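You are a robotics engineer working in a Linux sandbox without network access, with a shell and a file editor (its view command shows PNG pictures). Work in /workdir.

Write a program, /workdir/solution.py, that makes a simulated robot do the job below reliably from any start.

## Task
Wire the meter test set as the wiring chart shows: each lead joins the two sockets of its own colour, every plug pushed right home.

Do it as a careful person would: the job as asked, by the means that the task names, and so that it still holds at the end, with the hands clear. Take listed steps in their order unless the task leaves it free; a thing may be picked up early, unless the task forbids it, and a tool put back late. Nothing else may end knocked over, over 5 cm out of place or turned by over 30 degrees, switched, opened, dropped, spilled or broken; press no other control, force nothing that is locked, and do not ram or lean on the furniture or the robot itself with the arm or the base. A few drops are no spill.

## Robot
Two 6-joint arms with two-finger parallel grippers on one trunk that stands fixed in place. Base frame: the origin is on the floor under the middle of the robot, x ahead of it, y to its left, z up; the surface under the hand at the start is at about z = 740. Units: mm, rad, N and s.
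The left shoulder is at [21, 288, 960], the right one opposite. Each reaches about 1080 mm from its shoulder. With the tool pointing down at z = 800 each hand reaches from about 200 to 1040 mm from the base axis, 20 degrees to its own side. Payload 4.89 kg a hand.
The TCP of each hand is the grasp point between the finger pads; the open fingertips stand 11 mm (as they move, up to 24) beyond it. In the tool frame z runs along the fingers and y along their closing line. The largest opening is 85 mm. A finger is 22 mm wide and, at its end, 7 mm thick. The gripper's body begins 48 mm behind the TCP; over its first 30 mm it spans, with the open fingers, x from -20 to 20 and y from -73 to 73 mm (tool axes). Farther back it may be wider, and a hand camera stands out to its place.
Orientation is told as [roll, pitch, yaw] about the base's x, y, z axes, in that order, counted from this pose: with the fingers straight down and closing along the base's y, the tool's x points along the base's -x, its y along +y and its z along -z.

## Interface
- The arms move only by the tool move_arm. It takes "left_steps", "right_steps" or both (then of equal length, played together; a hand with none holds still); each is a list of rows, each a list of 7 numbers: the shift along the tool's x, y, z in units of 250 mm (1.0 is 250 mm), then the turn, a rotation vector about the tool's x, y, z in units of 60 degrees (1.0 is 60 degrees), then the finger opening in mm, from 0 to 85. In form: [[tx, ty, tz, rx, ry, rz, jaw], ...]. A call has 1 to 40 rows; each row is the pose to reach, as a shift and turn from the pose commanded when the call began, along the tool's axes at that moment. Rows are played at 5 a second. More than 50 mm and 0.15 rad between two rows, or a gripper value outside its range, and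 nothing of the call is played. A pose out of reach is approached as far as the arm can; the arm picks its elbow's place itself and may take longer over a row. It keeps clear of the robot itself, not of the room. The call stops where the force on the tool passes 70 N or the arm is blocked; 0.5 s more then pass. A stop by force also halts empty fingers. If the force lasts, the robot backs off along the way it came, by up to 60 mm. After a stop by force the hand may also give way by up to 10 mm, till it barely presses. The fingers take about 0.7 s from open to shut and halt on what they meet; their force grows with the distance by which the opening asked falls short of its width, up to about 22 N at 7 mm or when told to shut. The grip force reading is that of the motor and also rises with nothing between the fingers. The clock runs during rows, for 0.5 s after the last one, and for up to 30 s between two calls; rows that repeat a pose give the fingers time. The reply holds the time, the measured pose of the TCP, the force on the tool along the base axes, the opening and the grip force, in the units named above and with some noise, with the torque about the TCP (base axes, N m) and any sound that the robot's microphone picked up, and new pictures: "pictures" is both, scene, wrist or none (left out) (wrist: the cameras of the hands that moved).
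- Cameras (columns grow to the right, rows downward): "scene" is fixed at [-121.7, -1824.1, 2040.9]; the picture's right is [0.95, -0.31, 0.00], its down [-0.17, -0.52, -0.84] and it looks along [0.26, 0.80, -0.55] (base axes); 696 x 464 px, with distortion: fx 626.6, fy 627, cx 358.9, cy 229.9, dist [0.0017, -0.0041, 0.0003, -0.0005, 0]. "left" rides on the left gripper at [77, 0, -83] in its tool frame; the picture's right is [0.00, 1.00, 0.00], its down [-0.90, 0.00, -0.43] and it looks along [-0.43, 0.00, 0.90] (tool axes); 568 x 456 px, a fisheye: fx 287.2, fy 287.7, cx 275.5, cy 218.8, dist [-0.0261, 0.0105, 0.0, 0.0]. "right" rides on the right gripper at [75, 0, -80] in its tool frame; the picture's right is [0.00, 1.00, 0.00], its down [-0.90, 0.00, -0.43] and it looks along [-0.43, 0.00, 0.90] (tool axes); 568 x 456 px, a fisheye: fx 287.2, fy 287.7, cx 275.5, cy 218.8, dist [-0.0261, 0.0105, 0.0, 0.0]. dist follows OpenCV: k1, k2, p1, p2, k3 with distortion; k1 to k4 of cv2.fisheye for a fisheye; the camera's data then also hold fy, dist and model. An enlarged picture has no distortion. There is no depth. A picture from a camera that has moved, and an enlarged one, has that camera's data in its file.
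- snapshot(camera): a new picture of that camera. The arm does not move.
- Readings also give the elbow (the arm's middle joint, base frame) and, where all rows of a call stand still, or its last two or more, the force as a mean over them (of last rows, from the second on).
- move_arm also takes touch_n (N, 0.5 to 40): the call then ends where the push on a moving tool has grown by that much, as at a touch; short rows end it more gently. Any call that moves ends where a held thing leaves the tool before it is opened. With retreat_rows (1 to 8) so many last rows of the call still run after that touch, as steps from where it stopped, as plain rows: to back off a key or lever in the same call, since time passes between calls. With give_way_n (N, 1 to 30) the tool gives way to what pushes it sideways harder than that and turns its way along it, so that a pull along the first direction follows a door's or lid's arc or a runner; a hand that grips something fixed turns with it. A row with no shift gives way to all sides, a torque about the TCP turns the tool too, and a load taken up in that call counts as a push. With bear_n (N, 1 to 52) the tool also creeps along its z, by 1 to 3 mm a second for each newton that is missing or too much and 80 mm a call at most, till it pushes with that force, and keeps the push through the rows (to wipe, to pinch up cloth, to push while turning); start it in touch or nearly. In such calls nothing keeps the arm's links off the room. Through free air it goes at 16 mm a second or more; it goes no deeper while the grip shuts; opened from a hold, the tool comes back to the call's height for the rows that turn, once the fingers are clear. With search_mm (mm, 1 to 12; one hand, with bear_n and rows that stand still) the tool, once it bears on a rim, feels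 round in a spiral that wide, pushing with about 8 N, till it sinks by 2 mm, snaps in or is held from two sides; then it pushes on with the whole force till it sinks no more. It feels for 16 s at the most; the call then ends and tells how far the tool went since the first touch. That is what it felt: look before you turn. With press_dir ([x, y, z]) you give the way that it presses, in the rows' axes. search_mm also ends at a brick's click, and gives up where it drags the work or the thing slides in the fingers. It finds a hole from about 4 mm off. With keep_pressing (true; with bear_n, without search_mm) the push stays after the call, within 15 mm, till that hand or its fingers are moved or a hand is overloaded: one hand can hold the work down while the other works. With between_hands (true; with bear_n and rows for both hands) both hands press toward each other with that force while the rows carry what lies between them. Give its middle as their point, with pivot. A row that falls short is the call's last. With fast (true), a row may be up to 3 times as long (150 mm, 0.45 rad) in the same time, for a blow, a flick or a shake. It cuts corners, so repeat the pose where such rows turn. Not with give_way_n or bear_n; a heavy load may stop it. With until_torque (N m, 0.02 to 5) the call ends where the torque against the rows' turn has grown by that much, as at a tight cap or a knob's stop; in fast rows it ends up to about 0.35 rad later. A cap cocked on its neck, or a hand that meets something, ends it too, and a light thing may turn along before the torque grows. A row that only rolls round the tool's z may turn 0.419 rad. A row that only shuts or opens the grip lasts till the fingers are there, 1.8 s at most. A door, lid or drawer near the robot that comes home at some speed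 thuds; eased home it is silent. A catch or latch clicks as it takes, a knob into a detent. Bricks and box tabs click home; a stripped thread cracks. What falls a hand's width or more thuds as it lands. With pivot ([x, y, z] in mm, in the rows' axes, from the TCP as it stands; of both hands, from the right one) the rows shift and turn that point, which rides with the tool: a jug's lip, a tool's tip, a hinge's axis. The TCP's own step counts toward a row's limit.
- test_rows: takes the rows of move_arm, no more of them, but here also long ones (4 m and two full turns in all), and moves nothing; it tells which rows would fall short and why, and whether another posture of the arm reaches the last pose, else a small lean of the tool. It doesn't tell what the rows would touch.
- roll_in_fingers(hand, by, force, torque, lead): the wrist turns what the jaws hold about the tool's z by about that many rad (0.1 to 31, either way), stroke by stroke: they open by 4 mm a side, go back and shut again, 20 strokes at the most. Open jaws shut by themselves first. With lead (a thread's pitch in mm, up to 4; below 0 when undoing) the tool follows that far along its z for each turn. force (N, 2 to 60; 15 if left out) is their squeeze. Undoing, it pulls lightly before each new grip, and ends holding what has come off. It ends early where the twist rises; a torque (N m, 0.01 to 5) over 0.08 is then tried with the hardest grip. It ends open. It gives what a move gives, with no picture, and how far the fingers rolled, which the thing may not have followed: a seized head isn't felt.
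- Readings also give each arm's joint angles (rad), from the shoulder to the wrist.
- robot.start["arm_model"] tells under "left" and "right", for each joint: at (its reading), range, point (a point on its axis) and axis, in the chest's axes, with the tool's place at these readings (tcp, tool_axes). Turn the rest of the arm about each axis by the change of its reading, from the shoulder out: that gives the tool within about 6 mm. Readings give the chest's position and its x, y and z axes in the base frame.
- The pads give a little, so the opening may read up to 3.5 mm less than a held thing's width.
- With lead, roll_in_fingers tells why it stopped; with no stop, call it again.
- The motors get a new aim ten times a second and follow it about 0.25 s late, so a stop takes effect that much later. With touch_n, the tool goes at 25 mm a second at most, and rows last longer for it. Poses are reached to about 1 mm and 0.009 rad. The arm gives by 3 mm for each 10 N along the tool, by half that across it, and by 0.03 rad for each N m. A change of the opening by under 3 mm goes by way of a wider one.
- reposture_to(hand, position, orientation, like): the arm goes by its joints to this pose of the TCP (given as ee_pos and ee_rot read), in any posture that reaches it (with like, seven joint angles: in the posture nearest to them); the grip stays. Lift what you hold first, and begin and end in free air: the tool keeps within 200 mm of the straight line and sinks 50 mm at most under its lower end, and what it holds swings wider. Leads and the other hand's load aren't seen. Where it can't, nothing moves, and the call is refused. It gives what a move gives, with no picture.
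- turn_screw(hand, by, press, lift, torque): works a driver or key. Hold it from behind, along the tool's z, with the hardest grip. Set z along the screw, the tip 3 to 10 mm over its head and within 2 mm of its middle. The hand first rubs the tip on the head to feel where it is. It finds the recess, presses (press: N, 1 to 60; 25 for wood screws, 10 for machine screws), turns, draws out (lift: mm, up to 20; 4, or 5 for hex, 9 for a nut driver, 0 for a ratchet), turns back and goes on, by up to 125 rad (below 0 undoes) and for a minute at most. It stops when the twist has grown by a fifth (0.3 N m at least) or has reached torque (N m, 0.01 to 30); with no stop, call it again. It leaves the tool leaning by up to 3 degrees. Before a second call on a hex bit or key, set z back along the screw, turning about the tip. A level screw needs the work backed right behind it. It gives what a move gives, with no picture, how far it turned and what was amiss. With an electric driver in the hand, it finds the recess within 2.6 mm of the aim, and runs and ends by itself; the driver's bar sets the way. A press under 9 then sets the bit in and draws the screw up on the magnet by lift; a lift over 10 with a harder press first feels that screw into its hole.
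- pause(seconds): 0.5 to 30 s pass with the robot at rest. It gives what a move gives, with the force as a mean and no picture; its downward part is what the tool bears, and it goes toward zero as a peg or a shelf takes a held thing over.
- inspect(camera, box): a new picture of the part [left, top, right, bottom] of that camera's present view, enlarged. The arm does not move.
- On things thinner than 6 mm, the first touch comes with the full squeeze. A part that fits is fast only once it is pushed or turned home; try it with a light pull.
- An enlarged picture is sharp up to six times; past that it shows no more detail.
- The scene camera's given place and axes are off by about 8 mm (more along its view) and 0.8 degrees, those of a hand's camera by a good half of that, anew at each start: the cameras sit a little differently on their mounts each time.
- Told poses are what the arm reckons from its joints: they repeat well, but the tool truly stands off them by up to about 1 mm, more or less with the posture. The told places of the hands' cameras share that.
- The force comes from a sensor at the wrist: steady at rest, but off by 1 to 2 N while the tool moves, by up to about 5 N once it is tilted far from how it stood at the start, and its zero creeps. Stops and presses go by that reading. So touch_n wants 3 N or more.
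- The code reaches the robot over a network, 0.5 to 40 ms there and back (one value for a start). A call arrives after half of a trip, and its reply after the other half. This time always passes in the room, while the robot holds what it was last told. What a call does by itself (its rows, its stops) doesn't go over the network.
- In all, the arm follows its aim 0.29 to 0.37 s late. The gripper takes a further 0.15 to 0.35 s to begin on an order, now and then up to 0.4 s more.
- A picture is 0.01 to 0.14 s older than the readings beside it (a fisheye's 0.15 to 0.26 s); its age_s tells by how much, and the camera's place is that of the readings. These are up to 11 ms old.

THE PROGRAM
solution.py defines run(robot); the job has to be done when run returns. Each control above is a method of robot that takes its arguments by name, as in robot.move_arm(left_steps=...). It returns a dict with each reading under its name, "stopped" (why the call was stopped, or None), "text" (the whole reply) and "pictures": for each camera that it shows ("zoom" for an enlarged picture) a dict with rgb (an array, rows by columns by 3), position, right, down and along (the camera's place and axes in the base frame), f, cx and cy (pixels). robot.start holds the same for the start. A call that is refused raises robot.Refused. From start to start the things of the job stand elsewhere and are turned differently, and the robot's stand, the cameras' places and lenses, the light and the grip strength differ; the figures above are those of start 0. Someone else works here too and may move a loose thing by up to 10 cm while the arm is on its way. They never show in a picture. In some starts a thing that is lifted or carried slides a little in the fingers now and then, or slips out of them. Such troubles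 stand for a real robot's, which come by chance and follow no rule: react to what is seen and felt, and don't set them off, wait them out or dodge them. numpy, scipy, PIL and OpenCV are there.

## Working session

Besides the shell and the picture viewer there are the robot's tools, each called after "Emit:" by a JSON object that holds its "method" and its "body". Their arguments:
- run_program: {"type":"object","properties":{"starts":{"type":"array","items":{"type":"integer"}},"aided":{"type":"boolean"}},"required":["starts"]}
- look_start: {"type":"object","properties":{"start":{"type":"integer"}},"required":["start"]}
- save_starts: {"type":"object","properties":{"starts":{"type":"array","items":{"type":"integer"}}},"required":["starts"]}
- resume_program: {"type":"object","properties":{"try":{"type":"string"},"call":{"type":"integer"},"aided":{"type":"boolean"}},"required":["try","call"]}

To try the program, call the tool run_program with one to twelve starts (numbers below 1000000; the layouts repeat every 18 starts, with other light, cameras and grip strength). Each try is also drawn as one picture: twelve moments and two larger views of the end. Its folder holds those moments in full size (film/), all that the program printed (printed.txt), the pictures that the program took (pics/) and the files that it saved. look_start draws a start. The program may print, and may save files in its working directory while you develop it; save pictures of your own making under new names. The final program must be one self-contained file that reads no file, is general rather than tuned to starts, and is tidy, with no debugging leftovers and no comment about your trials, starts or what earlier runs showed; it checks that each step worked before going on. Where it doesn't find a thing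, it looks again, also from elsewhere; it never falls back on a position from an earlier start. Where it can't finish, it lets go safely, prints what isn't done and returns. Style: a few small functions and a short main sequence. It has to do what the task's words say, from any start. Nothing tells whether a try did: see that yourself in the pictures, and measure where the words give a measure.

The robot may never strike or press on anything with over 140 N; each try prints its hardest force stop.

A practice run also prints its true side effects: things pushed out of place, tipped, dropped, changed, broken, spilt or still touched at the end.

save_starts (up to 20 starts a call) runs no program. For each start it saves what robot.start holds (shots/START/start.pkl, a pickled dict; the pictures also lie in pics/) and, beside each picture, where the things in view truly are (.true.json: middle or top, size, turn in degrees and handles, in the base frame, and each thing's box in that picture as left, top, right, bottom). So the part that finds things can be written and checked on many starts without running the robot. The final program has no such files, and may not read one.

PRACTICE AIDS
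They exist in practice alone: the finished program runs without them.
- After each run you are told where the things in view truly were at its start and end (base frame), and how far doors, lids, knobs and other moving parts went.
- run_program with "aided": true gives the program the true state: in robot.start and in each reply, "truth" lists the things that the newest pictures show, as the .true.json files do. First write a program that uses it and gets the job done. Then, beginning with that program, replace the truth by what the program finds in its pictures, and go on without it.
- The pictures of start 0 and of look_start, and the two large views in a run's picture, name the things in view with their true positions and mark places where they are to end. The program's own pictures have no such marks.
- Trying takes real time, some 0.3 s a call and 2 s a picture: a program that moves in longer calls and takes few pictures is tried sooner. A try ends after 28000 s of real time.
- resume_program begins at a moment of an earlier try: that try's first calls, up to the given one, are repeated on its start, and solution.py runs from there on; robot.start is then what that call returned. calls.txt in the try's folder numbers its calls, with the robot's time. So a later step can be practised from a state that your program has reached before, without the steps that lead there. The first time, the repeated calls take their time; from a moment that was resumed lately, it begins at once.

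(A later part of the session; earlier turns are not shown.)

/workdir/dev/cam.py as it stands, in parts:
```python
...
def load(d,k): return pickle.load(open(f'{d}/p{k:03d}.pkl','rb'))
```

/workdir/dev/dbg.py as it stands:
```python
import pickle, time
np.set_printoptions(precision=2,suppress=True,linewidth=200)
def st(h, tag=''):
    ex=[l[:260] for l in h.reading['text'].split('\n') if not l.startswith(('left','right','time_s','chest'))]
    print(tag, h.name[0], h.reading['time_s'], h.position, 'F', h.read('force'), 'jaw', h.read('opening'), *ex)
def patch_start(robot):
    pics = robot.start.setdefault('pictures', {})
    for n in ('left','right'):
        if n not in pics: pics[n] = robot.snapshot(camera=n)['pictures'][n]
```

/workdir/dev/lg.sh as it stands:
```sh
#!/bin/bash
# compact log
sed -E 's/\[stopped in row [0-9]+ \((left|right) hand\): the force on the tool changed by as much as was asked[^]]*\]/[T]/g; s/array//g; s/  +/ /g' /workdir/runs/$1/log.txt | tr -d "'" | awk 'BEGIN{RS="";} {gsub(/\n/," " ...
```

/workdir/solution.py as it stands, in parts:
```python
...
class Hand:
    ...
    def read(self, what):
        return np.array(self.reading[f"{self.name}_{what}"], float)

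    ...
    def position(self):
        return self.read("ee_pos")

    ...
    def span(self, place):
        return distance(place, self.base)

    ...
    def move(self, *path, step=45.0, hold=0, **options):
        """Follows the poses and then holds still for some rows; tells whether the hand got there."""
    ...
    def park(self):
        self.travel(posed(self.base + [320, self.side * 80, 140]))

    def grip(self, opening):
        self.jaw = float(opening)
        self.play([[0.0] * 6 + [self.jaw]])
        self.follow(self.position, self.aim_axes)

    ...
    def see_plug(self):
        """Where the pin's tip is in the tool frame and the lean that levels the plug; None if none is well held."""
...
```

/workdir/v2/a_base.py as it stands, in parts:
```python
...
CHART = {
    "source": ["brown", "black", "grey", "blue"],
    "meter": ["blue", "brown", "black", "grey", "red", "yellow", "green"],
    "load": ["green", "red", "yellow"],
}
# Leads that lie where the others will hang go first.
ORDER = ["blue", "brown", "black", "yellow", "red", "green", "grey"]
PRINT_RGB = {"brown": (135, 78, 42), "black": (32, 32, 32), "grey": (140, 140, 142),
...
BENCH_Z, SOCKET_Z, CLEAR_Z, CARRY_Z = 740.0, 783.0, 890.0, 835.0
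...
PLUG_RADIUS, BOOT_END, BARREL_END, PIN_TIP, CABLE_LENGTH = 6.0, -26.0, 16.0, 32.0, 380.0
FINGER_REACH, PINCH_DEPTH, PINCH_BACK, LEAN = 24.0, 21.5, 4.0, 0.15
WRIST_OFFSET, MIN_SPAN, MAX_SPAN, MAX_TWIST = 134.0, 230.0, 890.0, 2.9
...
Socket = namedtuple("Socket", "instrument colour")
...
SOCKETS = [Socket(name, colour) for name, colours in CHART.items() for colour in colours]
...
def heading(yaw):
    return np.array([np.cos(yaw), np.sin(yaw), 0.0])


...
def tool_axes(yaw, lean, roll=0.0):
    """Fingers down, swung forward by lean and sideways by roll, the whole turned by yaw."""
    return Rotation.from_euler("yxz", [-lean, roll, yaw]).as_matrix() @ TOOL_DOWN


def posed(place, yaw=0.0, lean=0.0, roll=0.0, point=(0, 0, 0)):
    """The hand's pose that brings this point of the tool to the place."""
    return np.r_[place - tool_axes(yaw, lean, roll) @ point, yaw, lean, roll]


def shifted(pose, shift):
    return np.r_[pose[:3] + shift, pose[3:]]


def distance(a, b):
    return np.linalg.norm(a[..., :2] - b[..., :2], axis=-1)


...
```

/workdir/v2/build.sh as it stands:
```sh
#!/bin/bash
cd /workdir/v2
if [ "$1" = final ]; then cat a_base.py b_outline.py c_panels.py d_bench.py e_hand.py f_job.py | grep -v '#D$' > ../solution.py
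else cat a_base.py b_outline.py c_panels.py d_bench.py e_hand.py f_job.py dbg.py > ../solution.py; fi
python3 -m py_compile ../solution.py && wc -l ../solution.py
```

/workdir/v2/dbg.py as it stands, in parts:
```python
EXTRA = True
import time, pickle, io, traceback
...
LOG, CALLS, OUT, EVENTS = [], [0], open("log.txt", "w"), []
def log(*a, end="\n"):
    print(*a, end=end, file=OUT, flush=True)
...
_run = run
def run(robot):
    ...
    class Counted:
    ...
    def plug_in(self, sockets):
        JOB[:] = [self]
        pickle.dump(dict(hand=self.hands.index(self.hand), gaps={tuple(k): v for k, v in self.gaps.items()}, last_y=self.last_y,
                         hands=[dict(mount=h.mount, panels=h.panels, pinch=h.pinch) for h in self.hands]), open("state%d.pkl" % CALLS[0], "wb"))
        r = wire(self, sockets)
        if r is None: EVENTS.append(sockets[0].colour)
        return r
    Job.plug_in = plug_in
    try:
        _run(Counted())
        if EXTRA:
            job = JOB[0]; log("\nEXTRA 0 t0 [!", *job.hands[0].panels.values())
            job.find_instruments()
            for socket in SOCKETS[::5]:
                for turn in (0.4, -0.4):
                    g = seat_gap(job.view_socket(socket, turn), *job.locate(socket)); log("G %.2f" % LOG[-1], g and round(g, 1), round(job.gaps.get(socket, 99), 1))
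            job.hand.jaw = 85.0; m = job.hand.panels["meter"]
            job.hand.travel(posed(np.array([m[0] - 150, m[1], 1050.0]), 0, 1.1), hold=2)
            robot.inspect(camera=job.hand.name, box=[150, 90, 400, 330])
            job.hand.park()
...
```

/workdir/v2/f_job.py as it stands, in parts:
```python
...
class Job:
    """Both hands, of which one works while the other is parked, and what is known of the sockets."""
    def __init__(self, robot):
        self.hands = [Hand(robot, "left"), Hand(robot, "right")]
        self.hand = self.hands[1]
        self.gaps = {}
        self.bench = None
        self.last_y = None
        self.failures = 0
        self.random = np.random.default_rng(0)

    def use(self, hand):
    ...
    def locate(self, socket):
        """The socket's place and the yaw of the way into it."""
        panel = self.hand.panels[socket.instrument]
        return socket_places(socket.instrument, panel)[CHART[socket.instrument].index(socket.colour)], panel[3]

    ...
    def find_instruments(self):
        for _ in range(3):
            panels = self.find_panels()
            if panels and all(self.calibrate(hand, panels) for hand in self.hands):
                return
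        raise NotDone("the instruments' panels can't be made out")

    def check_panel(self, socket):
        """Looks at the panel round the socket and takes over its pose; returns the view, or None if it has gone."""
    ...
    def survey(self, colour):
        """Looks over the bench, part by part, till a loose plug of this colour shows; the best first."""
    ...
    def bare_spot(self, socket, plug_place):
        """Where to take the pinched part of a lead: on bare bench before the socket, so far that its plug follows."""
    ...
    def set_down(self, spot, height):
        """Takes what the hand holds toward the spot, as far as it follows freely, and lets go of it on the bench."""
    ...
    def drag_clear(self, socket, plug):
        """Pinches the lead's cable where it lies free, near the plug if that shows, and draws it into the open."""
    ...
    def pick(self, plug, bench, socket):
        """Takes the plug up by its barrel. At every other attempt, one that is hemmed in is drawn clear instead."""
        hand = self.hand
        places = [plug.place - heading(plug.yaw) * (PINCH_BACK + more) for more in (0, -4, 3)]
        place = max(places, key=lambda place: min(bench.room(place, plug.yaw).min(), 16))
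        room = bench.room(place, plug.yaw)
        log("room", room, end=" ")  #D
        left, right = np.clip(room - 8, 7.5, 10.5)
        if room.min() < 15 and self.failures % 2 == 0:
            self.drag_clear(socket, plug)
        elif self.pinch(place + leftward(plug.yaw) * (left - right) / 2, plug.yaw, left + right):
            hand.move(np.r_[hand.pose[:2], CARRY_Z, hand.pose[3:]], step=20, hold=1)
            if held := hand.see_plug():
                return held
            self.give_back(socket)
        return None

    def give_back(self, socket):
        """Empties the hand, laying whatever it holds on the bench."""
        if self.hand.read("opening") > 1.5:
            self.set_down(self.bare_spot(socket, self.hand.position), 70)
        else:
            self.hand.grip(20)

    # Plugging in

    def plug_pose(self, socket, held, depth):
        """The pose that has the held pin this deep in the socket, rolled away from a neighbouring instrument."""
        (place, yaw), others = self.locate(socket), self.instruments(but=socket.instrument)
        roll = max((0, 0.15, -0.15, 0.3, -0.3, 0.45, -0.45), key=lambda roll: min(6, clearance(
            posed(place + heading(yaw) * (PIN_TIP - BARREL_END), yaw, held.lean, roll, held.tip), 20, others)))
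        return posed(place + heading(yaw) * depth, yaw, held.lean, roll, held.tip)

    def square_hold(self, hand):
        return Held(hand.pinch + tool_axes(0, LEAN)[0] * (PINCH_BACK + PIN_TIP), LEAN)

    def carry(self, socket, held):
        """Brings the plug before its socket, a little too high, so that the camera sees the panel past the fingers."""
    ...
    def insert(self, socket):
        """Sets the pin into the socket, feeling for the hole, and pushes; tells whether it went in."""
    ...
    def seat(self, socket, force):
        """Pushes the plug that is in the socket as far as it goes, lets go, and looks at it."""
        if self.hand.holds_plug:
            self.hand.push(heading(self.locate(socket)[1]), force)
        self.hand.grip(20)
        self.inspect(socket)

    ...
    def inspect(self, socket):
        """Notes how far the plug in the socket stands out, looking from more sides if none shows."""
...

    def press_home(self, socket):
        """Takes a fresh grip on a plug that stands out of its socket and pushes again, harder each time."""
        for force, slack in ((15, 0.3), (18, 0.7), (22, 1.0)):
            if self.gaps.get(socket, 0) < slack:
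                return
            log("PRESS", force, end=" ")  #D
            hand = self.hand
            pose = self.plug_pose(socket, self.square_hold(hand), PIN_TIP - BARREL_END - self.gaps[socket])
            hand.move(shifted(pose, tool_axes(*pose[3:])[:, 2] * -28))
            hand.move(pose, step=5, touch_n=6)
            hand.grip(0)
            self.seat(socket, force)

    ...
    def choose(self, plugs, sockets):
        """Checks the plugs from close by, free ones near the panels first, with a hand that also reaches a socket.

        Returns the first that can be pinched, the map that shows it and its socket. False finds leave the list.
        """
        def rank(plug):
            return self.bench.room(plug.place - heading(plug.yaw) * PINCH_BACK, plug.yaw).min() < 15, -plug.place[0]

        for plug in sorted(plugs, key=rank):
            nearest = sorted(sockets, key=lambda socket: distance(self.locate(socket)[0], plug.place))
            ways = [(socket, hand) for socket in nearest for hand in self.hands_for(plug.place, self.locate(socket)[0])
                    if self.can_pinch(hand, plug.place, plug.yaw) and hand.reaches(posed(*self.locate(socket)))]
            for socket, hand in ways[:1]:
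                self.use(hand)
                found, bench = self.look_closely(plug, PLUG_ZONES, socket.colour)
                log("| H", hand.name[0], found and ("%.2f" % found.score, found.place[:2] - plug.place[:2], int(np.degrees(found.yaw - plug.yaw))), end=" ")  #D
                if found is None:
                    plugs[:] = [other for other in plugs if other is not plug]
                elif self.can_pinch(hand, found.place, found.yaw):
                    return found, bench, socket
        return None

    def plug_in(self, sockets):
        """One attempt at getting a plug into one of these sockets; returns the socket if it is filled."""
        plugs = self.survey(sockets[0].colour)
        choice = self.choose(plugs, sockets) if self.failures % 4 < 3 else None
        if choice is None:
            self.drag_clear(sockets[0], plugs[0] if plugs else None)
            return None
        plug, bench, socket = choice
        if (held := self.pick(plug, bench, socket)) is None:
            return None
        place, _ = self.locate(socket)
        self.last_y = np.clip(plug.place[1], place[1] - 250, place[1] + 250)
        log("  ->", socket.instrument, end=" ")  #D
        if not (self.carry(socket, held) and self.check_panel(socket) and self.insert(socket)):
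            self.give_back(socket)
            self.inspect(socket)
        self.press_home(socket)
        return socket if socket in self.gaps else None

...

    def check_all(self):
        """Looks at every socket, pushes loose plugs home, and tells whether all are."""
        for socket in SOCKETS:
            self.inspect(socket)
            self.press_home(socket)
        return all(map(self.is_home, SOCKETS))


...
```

View /workdir/v/m.png

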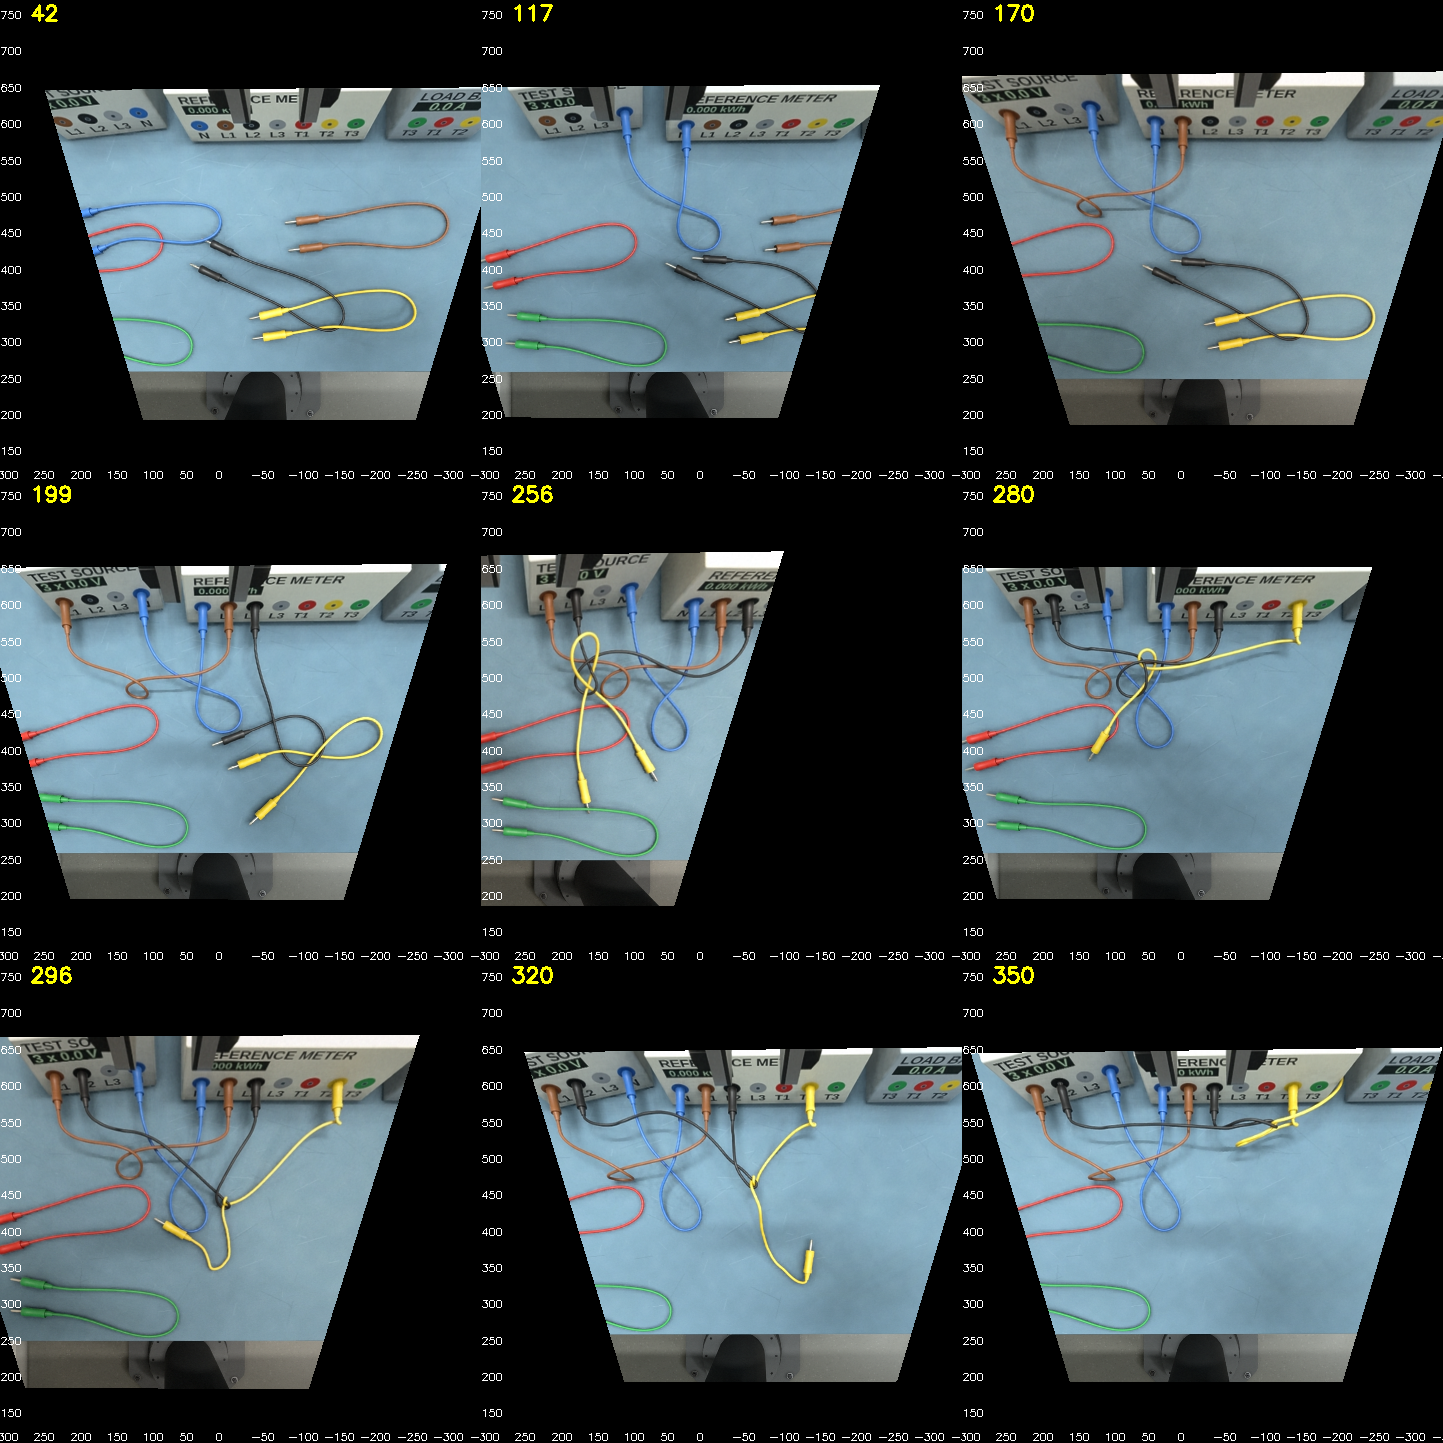

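```bash
cd /workdir; head -3 runs/012_start16/log.txt | cut -c1-400; cat runs/012_start16/printed.txt | tail -5; sed -n 268,300p runs/012_start16/calls.txt | cut -c1-200; cat v2/c_panels.py; cat v2/b_outline.py
```

```text
meter 0.96 source 0.98 load 0.92 left [4, 4, 4, 7, 7, 7, 3] [-1.7 -1.9  8.1] 0.09 [581.4 -64.3 782.2   0. ] [594.5 169.3 782.5   0.1] [ 581.8 -279.4  782.9   -0. ]
right [3, 3, 3, 7, 7, 7, 4] [-0.4  3.4 -8.6] 0.07 [582.7 -66.  781.9  -0. ] [595.5 168.  782.6   0.1] [ 582.5 -281.4  781.7   -0. ]

Not done: the yellow plug is not home in the load.
retries: blue black yellow yellow yellow yellow yellow yellow yellow yellow yellow yellow grey yellow yellow yellow yellow yellow yellow yellow yellow yellow yellow yellow yellow yellow yellow yellow yellow yellow yellow yellow yellow
268 572.4 s move_arm
269 575.4 s move_arm
270 575.4 s inspect
271 577.6 s move_arm
272 577.6 s inspect
273 580.4 s move_arm
274 580.4 s inspect
275 583.3 s move_arm
276 583.3 s inspect
277 586.4 s move_arm
278 586.4 s inspect
279 588.8 s move_arm
280 590.1 s move_arm
281 592.1 s move_arm
282 593.0 s move_arm
283 594.2 s move_arm
284 595.9 s move_arm
285 595.9 s inspect
286 605.4 s move_arm
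287 607.3 s move_arm
288 611.8 s move_arm
289 613.6 s move_arm
290 615.9 s move_arm
291 615.9 s inspect
292 618.2 s move_arm
293 618.2 s inspect
294 619.2 s move_arm
295 619.2 s inspect
296 621.9 s move_arm
297 621.9 s inspect
298 625.2 s move_arm
299 625.2 s inspect
300 630.3 s move_arm
# ---- Seeing the panels

def match_panel(view, name, around, half_x, half_y):
    """How well the best place near `around` shows this instrument's row of colours, and that panel."""
    along = socket_offsets(name)
    gaps = np.r_[along + SOCKET_PITCH / 2, along[-1] - SOCKET_PITCH / 2]
    offsets = np.r_[along - 4, along + 4, gaps]
    wanted = np.log(np.array([PRINT_RGB[c] for c in CHART[name] * 2 + ["panel"] * len(gaps)]) + 20.0)
    wanted = (wanted - wanted.mean(0)).astype(np.float32)
    step, best = 2.0, (-1.0, None)
    shifts = np.round((offsets - offsets.min()) / step).astype(int)
    for yaw in np.radians(np.arange(-30, 31, 2)):
        grid = plane_grid(around, heading(yaw), leftward(yaw), half_x, half_y + offsets.max(), step)
        image = cv2.GaussianBlur(view.sample(grid), (5, 5), 0)
        width = image.shape[1] - shifts.max()
        seen = np.stack([image[:, s:s + width] for s in shifts])
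        seen -= seen.mean(0)
        score = np.einsum("kijc,kc->ij", seen, wanted) / np.linalg.norm(wanted)
        score = np.nan_to_num(score / np.sqrt(np.einsum("kijc,kijc->ij", seen, seen) + 0.3))
        i, j = np.unravel_index(score.argmax(), score.shape)
        if score[i, j] > best[0]:
            best = (score[i, j], np.r_[grid[i, j] - offsets.min() * leftward(yaw), yaw])
    return best


def sight_sockets(view, name, panel):
    """Pixel places of the sockets that this view shows clearly, by their number in the row."""
    likeness, panel = match_panel(view, name, panel[:3], 30, 20)
    axes, pixels = level_axes(panel[3]), {}
    for k, place in enumerate(socket_places(name, panel)):
        score, shift, _ = fit_outline(view, [arc(0, 0, DISC_RADIUS, np.pi, 41)], place, axes, [0, 4, 5, 0, 0])
        if likeness > 0.78 and score > 0.4:
            pixels[k] = view.project(place + axes @ shift)
    return pixels


def adjust(sightings, mount, panels):
    """The camera's mount error and the panels that best explain the (picture, name, pixels) sightings."""
    def misfit(x):
        out = [x[:3] / 20, x[3:6] * 5, (x[6:] - start[6:]) / 200]
        for picture, name, pixels in sightings:
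            view, panel = View(picture, x[:6]), x[6:].reshape(-1, 4)[list(panels).index(name)]
            places = socket_places(name, panel)[list(pixels)]
            size = np.linalg.norm(places - view.position, axis=1, keepdims=True) / picture["f"]
            out.append(((view.project(places) - list(pixels.values())) * size).ravel())
        return np.concatenate(out)

    start = np.concatenate([mount, *panels.values()])
    fit = least_squares(misfit, start, loss="soft_l1", f_scale=0.3, x_scale="jac")
    return fit.x[:6], dict(zip(panels, fit.x[6:].reshape(-1, 4))), np.median(np.abs(fit.fun[len(start):]))


def measure_panel(view, socket, panel):
    """The panel as the discs round this socket show it; None if they are not where expected."""
    offsets = socket_offsets(socket.instrument)
    own = offsets[CHART[socket.instrument].index(socket.colour)]
    discs = [arc(0, y, DISC_RADIUS, np.pi, 25) for y in offsets - own if abs(y) < 2.5 * SOCKET_PITCH]
    place, axes = panel[:3] + own * leftward(panel[3]), level_axes(panel[3])
    score, shift, (_, turn) = fit_outline(view, discs, place, axes, [3, 2.5, 0, 0, 0.025])
    yaw = panel[3] + turn
    LOG.append(score)  #D
    return np.r_[place + axes @ shift - own * leftward(yaw), yaw] if score > 0.45 else None


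def seat_gap(view, place, yaw):
    """How far the plug in this socket stands out from home; None if no plug shows there."""
    middle, way = place - heading(yaw) * (BARREL_END + 3), heading(yaw)
    side = np.cross(view.position - middle, way)
    side /= np.linalg.norm(side)
    axes = np.array([way, side, np.cross(way, side)]).T
    score, shift, _ = fit_outline(view, plug_outline(pin=False), middle, axes, [5, 0.4, 0, 0, 0.02])
    LOG.append(score)  #D
    return 3 - shift[0] if score > 0.39 else None


# ---- Fitting known outlines to the edges in a picture

def arc(x, y, radius, sweep, count):
    angles = np.linspace(-sweep, sweep, count)
    return np.c_[np.full(count, x), y + radius * np.sin(angles), radius * np.cos(angles)]


def plug_outline(pin=True):
    """Boot, barrel's ends and pin, as they show from above and behind."""
    flanks = [(-25.5, 2.6, -21, 3.2, 6), (-15.5, 6, -12.5, 6, 3)]
    flanks += [(24, 1.9, 30, 1.9, 7)] if pin else [(-9, 5.5, 5, 5.5, 7)]
    lines = [np.linspace([x0, side * r0, 0], [x1, side * r1, 0], count)
             for x0, r0, x1, r1, count in flanks for side in (-1, 1)]
    lines += [arc(-26, 0, 2.5, 1.2, 7), arc(-16, 0, 6, 2.3, 29), arc(16, 0, 6, 1.1, 19)]
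    return lines + [arc(31.8, 0, 1.3, 1.0, 7)] * pin


def fit_outline(view, lines, origin, axes, spread):
    """The score, shift and (pitch, yaw) of the outline's best match, by a search that narrows down.

    The shift and turn are in the outline's own axes; spread tells how far off each may be.
    """
    starts, ends = (np.concatenate([line[part] for line in lines]) for part in (slice(-1), slice(1, None)))
    strokes = (view.project(origin + ends @ axes.T) - view.project(origin + starts @ axes.T)) @ [1, 1j]
    wanted = -(strokes / np.abs(strokes)) ** 2
    pixels_per_mm = view.focal[0] / ((origin - view.position) @ view.axes[:, 2])
    random = np.random.default_rng(0)
    guesses = random.normal(0, spread, (8000, 5))
    for blur in np.geomspace(0.35, 0.12, 9):
        sigma = max(blur * pixels_per_mm, 1.0)
        turns = Rotation.from_euler("yz", guesses[:, 3:]).as_matrix().transpose(0, 2, 1)
        points = origin + ((starts + ends) / 2 @ turns + guesses[:, None, :3]) @ axes.T
        edges = cv2.GaussianBlur(view.edges, (0, 0), sigma) * sigma * 2.5
        seen = cv2.remap(edges, np.float32(view.project(points)), None, cv2.INTER_LINEAR)
        scores = np.clip(seen[..., 0] * wanted.real + seen[..., 1] * wanted.imag, 0, 1).mean(1)
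        best = guesses[np.argsort(scores)[-40:]]
        a, b, c = best[random.integers(40, size=(3, 1000))]
        jitter = random.normal(0, spread, (1000, 5)) * blur / 8
        guesses = np.r_[best, a + (b - c) * random.random((1000, 1)) + jitter]
    return scores.max(), best[-10:, :3].mean(0), best[-10:, 3:].mean(0)
```

```bash
cd /workdir; python3 - <<'E'
import json
for s in range(18):
    t=json.load(open(f'shots/{s}/pics/000_scene.true.json'))
    if s==0: print(json.dumps(t)[:1500])
    things=t if isinstance(t,list) else t.get('things',t)
    out=[]
    for th in things:
        n=th.get('name')
        if any(k in n for k in('meter','source','load')) and 'socket' not in n and 'plug' not in n: out.append((n[:12],[round(v) for v in (th.get('middle') or th.get('top'))],th.get('turn') ))
    print(s,out)
E
```

```text
{"time_s": 0.0, "things": [{"name": "brown test lead", "centre": [497.0, -214.0, 743.0], "corners": [[445.0, -135.0, 746.0], [504.0, -290.0, 742.0], [539.0, -276.0, 742.0], [482.0, -119.0, 746.0]], "top_z": 746.0, "box": [363, 251, 403, 280]}, {"name": "brown test plug", "centre": [434.0, -109.0, 746.0], "size": [12.0, 12.0, 58.0], "yaw": 24.0, "tilt": 90, "foot_top_z": [737.0, 754.0], "box": [352, 249, 364, 257]}, {"name": "brown test plug", "centre": [470.0, -93.0, 746.0], "size": [12.0, 12.0, 58.0], "yaw": 24.0, "tilt": 90, "foot_top_z": [737.0, 754.0], "box": [361, 245, 371, 252]}, {"name": "black test lead", "centre": [380.0, -145.0, 744.0], "corners": [[351.0, -216.0, 745.0], [389.0, -221.0, 742.0], [410.0, -54.0, 746.0], [369.0, -52.0, 746.0]], "top_z": 746.0, "box": [335, 246, 357, 277]}, {"name": "black test plug", "centre": [370.0, -24.0, 746.0], "size": [12.0, 12.0, 58.0], "yaw": -3.0, "tilt": 90, "foot_top_z": [737.0, 754.0], "box": [331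, 238, 337, 247]}, {"name": "black test plug", "centre": [411.0, -26.0, 746.0], "size": [12.0, 12.0, 58.0], "yaw": -3.0, "tilt": 90, "foot_top_z": [738.0, 754.0], "box": [342, 236, 347, 246]}, {"name": "grey test lead", "centre": [345.0, -418.0, 744.0], "corners": [[272.0, -428.0, 742.0], [436.0, -447.0, 746.0], [439.0, -407.0, 746.0], [275.0, -392.0, 742.0]], "top_z": 746.0, "box": [336, 304, 392, 323]}, {"name": "grey test plug", "centre": [467.0, -409.0, 746.0], "size": [12.0, 12.0, 58.0], "yaw": -95.0, "tilt": 90, "foot_top_z":
0 []
1 []
2 []
3 []
4 []
5 []
6 []
7 []
8 []
9 []
10 []
11 []
12 []
13 []
14 []
15 []
16 []
17 []
```

View /workdir/runs/012_start16/film.png

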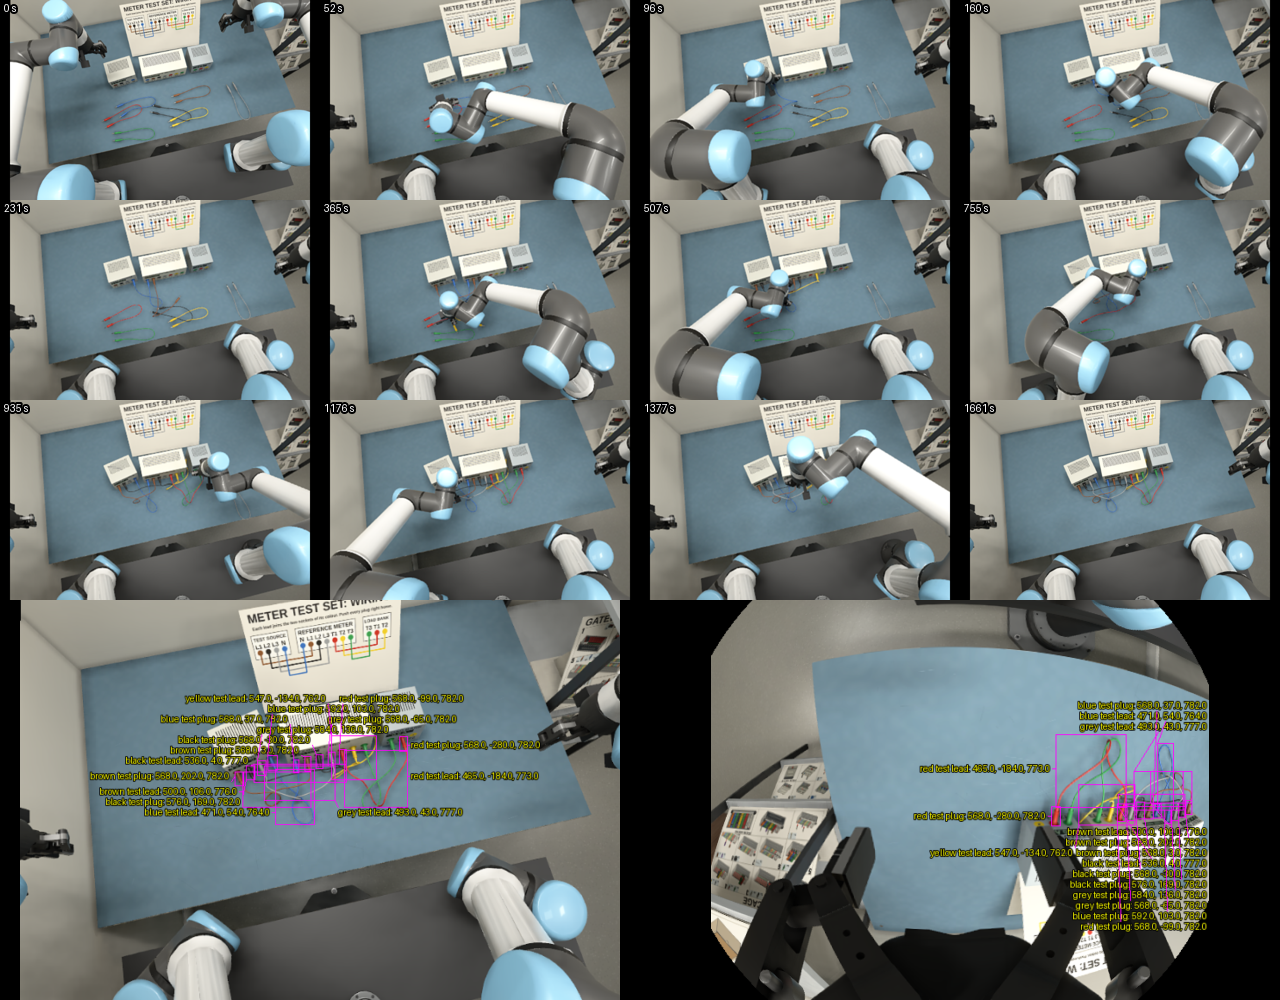

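```bash
cd /workdir; for r in runs/01[012]_*; do echo -n "$r "; head -1 $r/log.txt | sed -E 's/.*\] 0\.[0-9]+ (\[.*)/\1/'; done
```

```text
runs/010_start0 [607.1 -56.2 782.   -0.1] [585.4 166.5 782.    0.3] [ 599.8 -278.2  782.3    0.1]
runs/010_start13 [594.8 -57.  782.2  -0.1] [578.  166.4 782.3   0. ] [ 590.8 -269.8  782.9    0. ]
runs/010_start14 [592.1 -56.9 781.1   0. ] [614.5 171.6 781.2   0.2] [ 577.8 -258.8  781.2   -0.1]
runs/010_start5 [778.5  90.1 782.7  -0.1] [745.6 306.9 783.7   0. ] [ 781.1 -131.9  782.    -0. ]
runs/011_start1 [700.6  42.3 781.7  -0. ] [712.9 269.3 781.6   0.1] [ 710.4 -168.8  781.7    0. ]
runs/011_start2 [582.3 -64.8 782.1  -0. ] [611.1 161.6 782.8   0.1] [ 583.3 -266.9  781.4   -0.1]
runs/011_start3 [587.3 -65.4 782.   -0. ] [566.6 169.5 782.2   0.1] [ 580.8 -281.2  781.7    0. ]
runs/011_start4 [736.9  44.4 784.3  -0.1] [746.8 269.8 784.7  -0. ] [ 732.4 -177.   784.5    0.1]
runs/011_start6 [700.6  42.8 782.1  -0.1] [680.2 266.1 781.9   0. ] [ 680.6 -179.5  782.1    0. ]
runs/011_start7 [586.9 -73.1 782.3  -0. ] [564.6 150.4 782.2   0. ] [ 583.  -279.4  781.     0. ]
runs/011_start8 [598.9 -62.4 781.8   0.1] [615.5 172.  782.2  -0.1] [ 579.1 -280.3  783.3    0. ]
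runs/011_start9 [754.7 -18.7 782.6   0. ] [745.9 208.5 783.4   0. ] [ 730.9 -229.7  782.2    0. ]
runs/012_start10 [605.5 -60.4 782.5  -0.1] [606.  170.1 782.5  -0.1] [ 581.3 -280.8  781.8    0. ]
runs/012_start11 [605.2 -66.8 782.4  -0.1] [547.9 147.4 782.3   0.1] [ 581.3 -280.   782.4   -0. ]
runs/012_start12 [730.5 -14.3 782.3   0. ] [746.8 216.5 782.4   0.1] [ 728.2 -232.6  782.5    0.1]
runs/012_start15 [604.3 -65.2 782.1  -0. ] [581.8 158.4 782.6   0.1] [ 580.1 -279.6  782.7    0. ]
runs/012_start16 [581.4 -64.3 782.2   0. ] [594.5 169.3 782.5   0.1] [ 581.8 -279.4  782.9   -0. ]
runs/012_start17 [712.9 -12.6 781.9   0. ] [703.8 223.5 782.3  -0.1] [ 704.3 -216.   781.7   -0. ]
runs/012_start4 [736.4  45.2 783.8  -0.1] [746.4 270.9 784.   -0. ] [ 731.  -175.8  785.4    0.1]
runs/012_start9 [754.6 -17.9 780.9   0. ] [745.6 209.3 781.3   0. ] [ 730.6 -228.6  781.6    0. ]
```

```bash
cd /workdir/v2; python3 - <<'E'
import re
s=open('a_base.py').read()
s=s.replace('''# Leads that lie where the others will hang go first.
ORDER = ["blue", "brown", "black", "yellow", "red", "green", "grey"]''','''# The source's leads go first, so that the load's can be drawn out from among them to the right.
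ORDER = ["blue", "brown", "black", "grey", "yellow", "green", "red"]''')
open('a_base.py','w').write(s)

s=open('f_job.py').read()
s=s.replace('''            if held := hand.see_plug():
                return held
            self.give_back(socket)
        return None

    def give_back(self, socket):
        """Empties the hand, laying whatever it holds on the bench."""
        if self.hand.read("opening") > 1.5:
            self.set_down(self.bare_spot(socket, self.hand.position), 70)
        else:
            self.hand.grip(20)
''','''            if held := hand.see_plug():
                return held
            self.give_back(self.bare_spot(socket, hand.position))
        return None

    def give_back(self, spot):
        """Empties the hand, laying whatever it holds on the bench near the spot."""
        if self.hand.read("opening") > 1.5:
            self.set_down(spot, 70)
        else:
            self.hand.grip(20)

    def draw_out(self):
        """Takes the held plug far to the right, so that its lead comes free of the others; tells whether it came."""
        hand, (x, y) = self.hand, self.hand.panels["meter"][:2] - [265, 520]
        end = posed(np.array([x, y, BENCH_Z + 200]), -np.pi / 2, LEAN)
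        while end[1] < y + 400 and (hand.span(end) > MAX_SPAN - 60 or hand.side * end[1] < -270):
            end[1] += 20
        hand.move(np.r_[x, hand.pose[1:]], end, step=20, touch_n=10 + self.failures)
        log("OUT", hand.position, hand.read("force"), "jaw %.1f" % hand.read("opening"), end=" ")  #D
        self.last_y = hand.position[1] + 330
        return hand.holds_plug and not hand.reading["stopped"]
''')
s=s.replace('''    def press_home(self, socket):
''','''    def take_hold(self, socket):
        """Grips the plug that is in this socket, coming from just above it."""
        hand = self.hand
        pose = self.plug_pose(socket, self.square_hold(hand), PIN_TIP - BARREL_END - self.gaps[socket])
        hand.move(shifted(pose, tool_axes(*pose[3:])[:, 2] * -28))
        hand.move(pose, step=5, touch_n=6)
        hand.grip(0)

    def press_home(self, socket):
''')
s=s.replace('''            hand = self.hand
            pose = self.plug_pose(socket, self.square_hold(hand), PIN_TIP - BARREL_END - self.gaps[socket])
            hand.move(shifted(pose, tool_axes(*pose[3:])[:, 2] * -28))
            hand.move(pose, step=5, touch_n=6)
            hand.grip(0)
            self.seat(socket, force)
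''','''            self.take_hold(socket)
            self.seat(socket, force)

    def unplug(self, socket):
        """Pulls the plug out of this socket and lifts it; tells whether it came out."""
        self.take_hold(socket)
        hand, way = self.hand, heading(self.locate(socket)[1])
        if not (hand.holds_plug and hand.move(shifted(hand.pose, way * -30), step=3, touch_n=16)):
            log("STUCK", hand.read("force"), hand.read("opening"), end=" ")  #D
            self.seat(socket, 15)
            return False
        del self.gaps[socket]
        hand.move(np.r_[hand.pose[:2] - way[:2] * 30, CARRY_Z, hand.pose[3:5], 0], step=10, hold=1, touch_n=12)
        return True
''')
s=s.replace('''            nearest = sorted(sockets, key=lambda socket: distance(self.locate(socket)[0], plug.place))
            ways = [(socket, hand) for socket in nearest for hand''','''            ways = [(socket, hand) for socket in sockets for hand''')
a=s.index('    def plug_in(self, sockets):'); b=s.index('    def check_all(self):')
s=s[:a]+'''    def deliver(self, socket, held, spot, tangled):
        """Puts the held plug into the socket, or else down at the spot; tells whether the socket is filled."""
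        log("  ->", socket.instrument, end=" ")  #D
        free = held and (not tangled or self.draw_out())
        if not (free and self.carry(socket, held) and self.check_panel(socket) and self.insert(socket)):
            self.give_back(spot)
            self.inspect(socket)
        self.press_home(socket)
        return socket in self.gaps

    def plug_in(self, sockets):
        """One attempt at getting a loose plug into one of these sockets; tells whether it worked."""
        plugs = self.survey(sockets[0].colour)
        choice = self.choose(plugs, sockets) if self.failures % 4 < 3 else None
        if choice is None:
            self.drag_clear(sockets[0], plugs[0] if plugs else None)
            return False
        plug, bench, socket = choice
        if (held := self.pick(plug, bench, socket)) is None:
            return False
        place, _ = self.locate(socket)
        self.last_y = np.clip(plug.place[1], place[1] - 250, place[1] + 250)
        tangled = socket.colour in CHART["load"] and len(sockets) == 2 and self.failures < 5
        return self.deliver(socket, held, plug.place, tangled)

    def replug(self, socket):
        """Frees a lead whose loose end can't be had, by the plug that is already in; tells whether that worked."""
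        log("REPLUG", end=" ")  #D
        self.inspect(socket)
        if socket not in self.gaps or not self.unplug(socket):
            return False
        return self.deliver(socket, self.hand.see_plug(), self.bare_spot(socket, self.hand.position), True)

    def wire(self, colour):
        """Fills the two sockets of this colour, the right one first."""
        own = [socket for socket in reversed(SOCKETS) if socket.colour == colour]
        self.failures = 0
        for _ in range(14):
            filled, empty = ([socket for socket in own if (socket in self.gaps) == state] for state in (True, False))
            if not empty:
                return
            log("\\n" + colour.upper(), self.failures, "t%d" % self.hand.reading["time_s"], "c%d" % CALLS[0], end=" ")  #D
            worked = self.replug(*filled) if filled and self.failures % 5 == 4 else self.plug_in(empty)
            self.failures = 0 if worked else self.failures + 1

'''+s[b:]
open('f_job.py','w').write(s)

s=open('dbg.py').read()
s=s.replace('EXTRA = True','EXTRA = False\nRESUME = None')
s=s.replace("if r is None: EVENTS","if not r: EVENTS")
s=s.replace('''    try:
        _run(Counted())
''','''    try:
        if RESUME:
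            job = Job(Counted()); job.hand.jaw = job.hands[0].jaw = 20.0
            RESUME(job); job.hand.park(); print(job.gaps); return
        _run(Counted())
''')
open('dbg.py','w').write(s)
E
./build.sh; cat >> ../solution.py <<'E'

def RESUME(job):
    job.hands[1].park(); job.hands[0].park()
    job.find_instruments()
    for s in SOCKETS:
        if s.colour in ("blue", "brown", "black") or s == Socket("meter", "yellow"):
            job.gaps[s] = -0.4
    job.wire("yellow")
    job.survey("green")
E
python3 -m py_compile ../solution.py
```

```text
1008 ../solution.py
```

Emit:
{"method": "resume_program", "body": {"try": "012_start16", "call": 295}}

```text
start 16: the program ran to its end; ended at 1066 s after 245 calls; force stops 0; side effects: none; picture: runs/013_start16/film.png
truly, at the start (base frame, mm): brown test lead middle [456.0, -226.0, 743.0]; brown test plug middle [426.0, -108.0, 746.0], turned 7.0 degrees; brown test plug middle [465.0, -104.0, 746.0], turned 7.0 degrees; black test lead middle [359.0, -82.0, 745.0]; black test plug middle [391.0, 36.0, 746.0], turned -26.0 degrees; black test plug middle [428.0, 19.0, 746.0], turned -26.0 degrees; grey test lead middle [321.0, -454.0, 744.0]; grey test plug middle [436.0, -415.0, 746.0], turned -79.0 degrees; grey test plug middle [443.0, -454.0, 746.0], turned -80.0 degrees; blue test lead middle [464.0, 99.0, 745.0]; blue test plug middle [419.0, 211.0, 746.0], turned 24.0 degrees; blue test plug middle [476.0, 224.0, 746.0], turned 12.0 degrees; red test lead middle [424.0, 184.0, 743.0]; red test plug middle [376.0, 296.0, 746.0], turned 15.0 degrees; red test plug middle [414.0, 307.0, 746.0], turned 15.0 degrees; yellow test lead middle [334.0, -172.0, 748.0]
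truly, at the end (base frame, mm): brown test lead middle [491.0, 80.0, 775.0]; brown test plug middle [568.0, 202.0, 782.0], turned -76.0 degrees; brown test plug middle [540.0, -36.0, 782.0], turned -76.0 degrees; black test lead middle [525.0, -122.0, 768.0]; black test plug middle [547.0, -70.0, 782.0], turned 105.0 degrees; black test plug middle [485.0, 10.0, 762.0], turned -164.0 degrees; grey test lead middle [321.0, -454.0, 744.0]; grey test plug middle [436.0, -415.0, 746.0], turned -79.0 degrees; grey test plug middle [443.0, -454.0, 746.0], turned -80.0 degrees; blue test lead middle [463.0, 41.0, 766.0]; blue test plug middle [532.0, -3.0, 782.0], turned -75.0 degrees; blue test plug middle [592.0, 103.0, 782.0], turned -76.0 degrees; red test lead middle [424.0, 184.0, 743.0]; red test plug middle [376.0, 296.0, 746.0], turned 15.0 degrees; red test plug middle [415.0, 307.0, 746.0], turned 15.0 degrees; yellow test lead middle [563.0, -229.0, 771.0]
{Socket(instrument='source', colour='brown'): -0.4, Socket(instrument='source', colour='black'): -0.4, Socket(instrument='source', colour='blue'): -0.4, Socket(instrument='meter', colour='blue'): -0.4, Socket(instrument='meter', colour='brown'): -0.4, Socket(instrument='meter', colour='black'): -0.4, Socket(instrument='load', colour='yellow'): np.float64(0.01815028262131424), Socket(instrument='meter', colour='yellow'): np.float64(-0.525854109602494)}
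```

```bash
cd /workdir; dev/lg.sh 013_start16 | fold -w 220
```

```text
meter 0.96 source 0.98 load 0.92 left [4, 4, 3, 7, 7, 7, 3] [-1.2 -1.8 7.4] 0.12 [581.9 -64.6 782.9 -0. ] [593.8 155.8 783.6 0.2] [ 583.8 -280.1 782.6 -0. ] right [3, 3, 3, 6, 7, 7, 4] [-1.5 3.2 -9.4] 0.07 [582. -65.5 78
2.1 -0. ] [593.3 154.9 782.6 0.2] [ 582.3 -280.6 781.7 0. ]
YELLOW 0 t675 c34 S r -65 [(0.74, 527, -79, 110), (0.57, 544, -112, 300)] no cable spot 0
YELLOW 1 t678 c36 S r -65 [(0.75, 527, -78, 110), (0.56, 544, -111, 300)] S r -370 [] S l 309 [] no cable spot 0
YELLOW 2 t688 c43 S l -65 [(0.79, 529, -78, 110), (0.58, 541, -106, 290)] S l 227 [] S r -452 [] no cable spot 0
YELLOW 3 t700 c50 S r -65 [(0.75, 528, -79, 110), (0.57, 544, -110, 300)] S r 250 [] S r -429 [] no cable spot 0
YELLOW 4 t713 c56 REPLUG panel 0.89 [ 0.3 -0.2 -0. ] gap 0.54 -0.1 [pop] held 0.58 [ 2.9 -0.1 -4.2] p-3 jaw 11.6 [ 0.1 -0.3 -0.2]  -> meter [T] OUT [ 323. -165.9 844.7] [ 8.5 4.7 -1.5] jaw 11.6 set down [ 348.8 -133. ] a
t [ 346. -134.] [-0.6 0.1 0.7] panel 0.93 [ 0.3 0.2 -0. ] gap 0.26 None panel 0.94 [-0.3 -0.1 0.1] gap 0.23 None panel 0.94 [-0.2 0. -0. ] gap 0.25 None
YELLOW 5 t752 c74 S r 164 [] S r -92 [(0.96, 294, -118, 170), (0.91, 373, -151, 50), (0.72, 403, -80, 200)] S r -442 [] | H r (0.89, ([-1. , -0.5]), -2) room [10.5 19.5] [T] down 2.6 open 18 held 0.73 [-4. -0.3 -2.5] p3 
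jaw 11.6 [-1.1 0.1 0.6]  -> load [T] set down [ 368.9 -152.2] [T] at [ 454. -282.8] [ 1.8 9.3 -2.1] [pop] [thud] panel 0.94 [-0.1 -0.2 -0. ] gap 0.26 None panel 0.92 [ 0.1 -0.1 0. ] gap 0.22 None panel 0.93 [-0. 0.2 -0. 
] gap 0.20 None
YELLOW 6 t798 c99 S r -152 [(0.97, 408, -250, 150), (0.96, 328, -129, 140)] S r -442 [(0.87, 410, -249, 160)] S r 237 [] | H r (0.91, ([2.5, 0. ]), 2) room [19.5 19.5] [T] down 0.4 open 21 held 0.55 [ 9.2 -0.1 -4.4] p14 
jaw 11.6 [ 0.6 3.5 -1. ]  -> load [T] set down [ 408. -252.2] at [ 408.1 -254.4] [-0.5 0.1 0.2] panel 0.94 [ 0.1 -0.3 0.1] gap 0.25 None panel 0.94 [-0.2 0.1 -0.1] gap 0.22 None panel 0.92 [ 0.1 0.2 -0. ] gap 0.26 None
YELLOW 7 t846 c124 S r -250 [(0.97, 382, -166, 119), (0.84, 511, -292, 59)] S r -366 [(0.88, 383, -169, 119), (0.83, 512, -293, 59)] S r -16 [(0.98, 383, -166, 119)] S l 313 [] DRAG r [ 400.2 -200.1] (0.69, ([ 390.2, -18
1.1])) [T] down 6.0 open 12  YELLOW 8 t873 c140 S r -16 [(0.99, 383, -169, 119)] S r 250 [] S r -429 [(0.86, 510, -292, 59)] | H r (0.99, ([0., 2.]), 0) room [19.5 19.5] [T] down 0.5 open 21 held 0.69 [ 0.5 -0.4 -1.1] p1
 jaw 11.6 [-0.9 0.4 0.1]  -> load panel 0.77 [-0.1 0.1 -0.3] held 0.56 [0.8 0.8 0.2] p-0 jaw 11.6 [-0.9 0.4 0.7] [snap] search [18.2 -1. 0.6] True roll 0.00 panel 0.33 None meter 0.93 source 0.98 load 0.88 left [4, 4, 4,
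 7, 7, 7, 3] [-1. -1.3 7.5] 0.08 [570.3 -98.7 783.1 0.2] [594. 155.7 783.2 0.2] [ 587.2 -287.9 781.4 0.1] right [3, 3, 3, 7, 7, 7, 4] [-0.9 2.3 -8.2] 0.04 [571.2 -99.7 780.9 0.2] [595.2 155. 781.2 0.2] [ 584.7 -289.2 781
.2 0.1] panel 0.72 [ 0.2 0.2 -0.3] gap 0.59 0.6 PRESS 15 panel 0.87 [ 2. -2.2 -2.9] gap 0.54 0.0
YELLOW 0 t1000 c206 S r -167 [(0.83, 505, -212, 59)] | H r (0.90, ([-0.5, -0.5]), 2) room [17. 19.5] [T] down -0.5 open 20 held 0.70 [-0. -0.5 0.3] p-10 jaw 12.0 [-0.1 0.2 -0.1]  -> meter panel 0.67 [0.3 0.3 0. ] held 0.
63 [-0.7 0.5 1. ] p-9 jaw 11.6 [-0.8 0.3 0.9] search [15.6 0.3 -1. ] False roll 0.00 [snap] panel 0.89 [-0.4 -0.1 -0. ] gap 0.66 0.4 PRESS 15 panel 0.89 [ 0.5 -0.1 0. ] gap 0.63 -0.5 S r -212 [] S r -99 [] S r -449 [] S 
r 230 [(1.00, 329, 262, 80), (0.83, 289, 262, 80)] 
```

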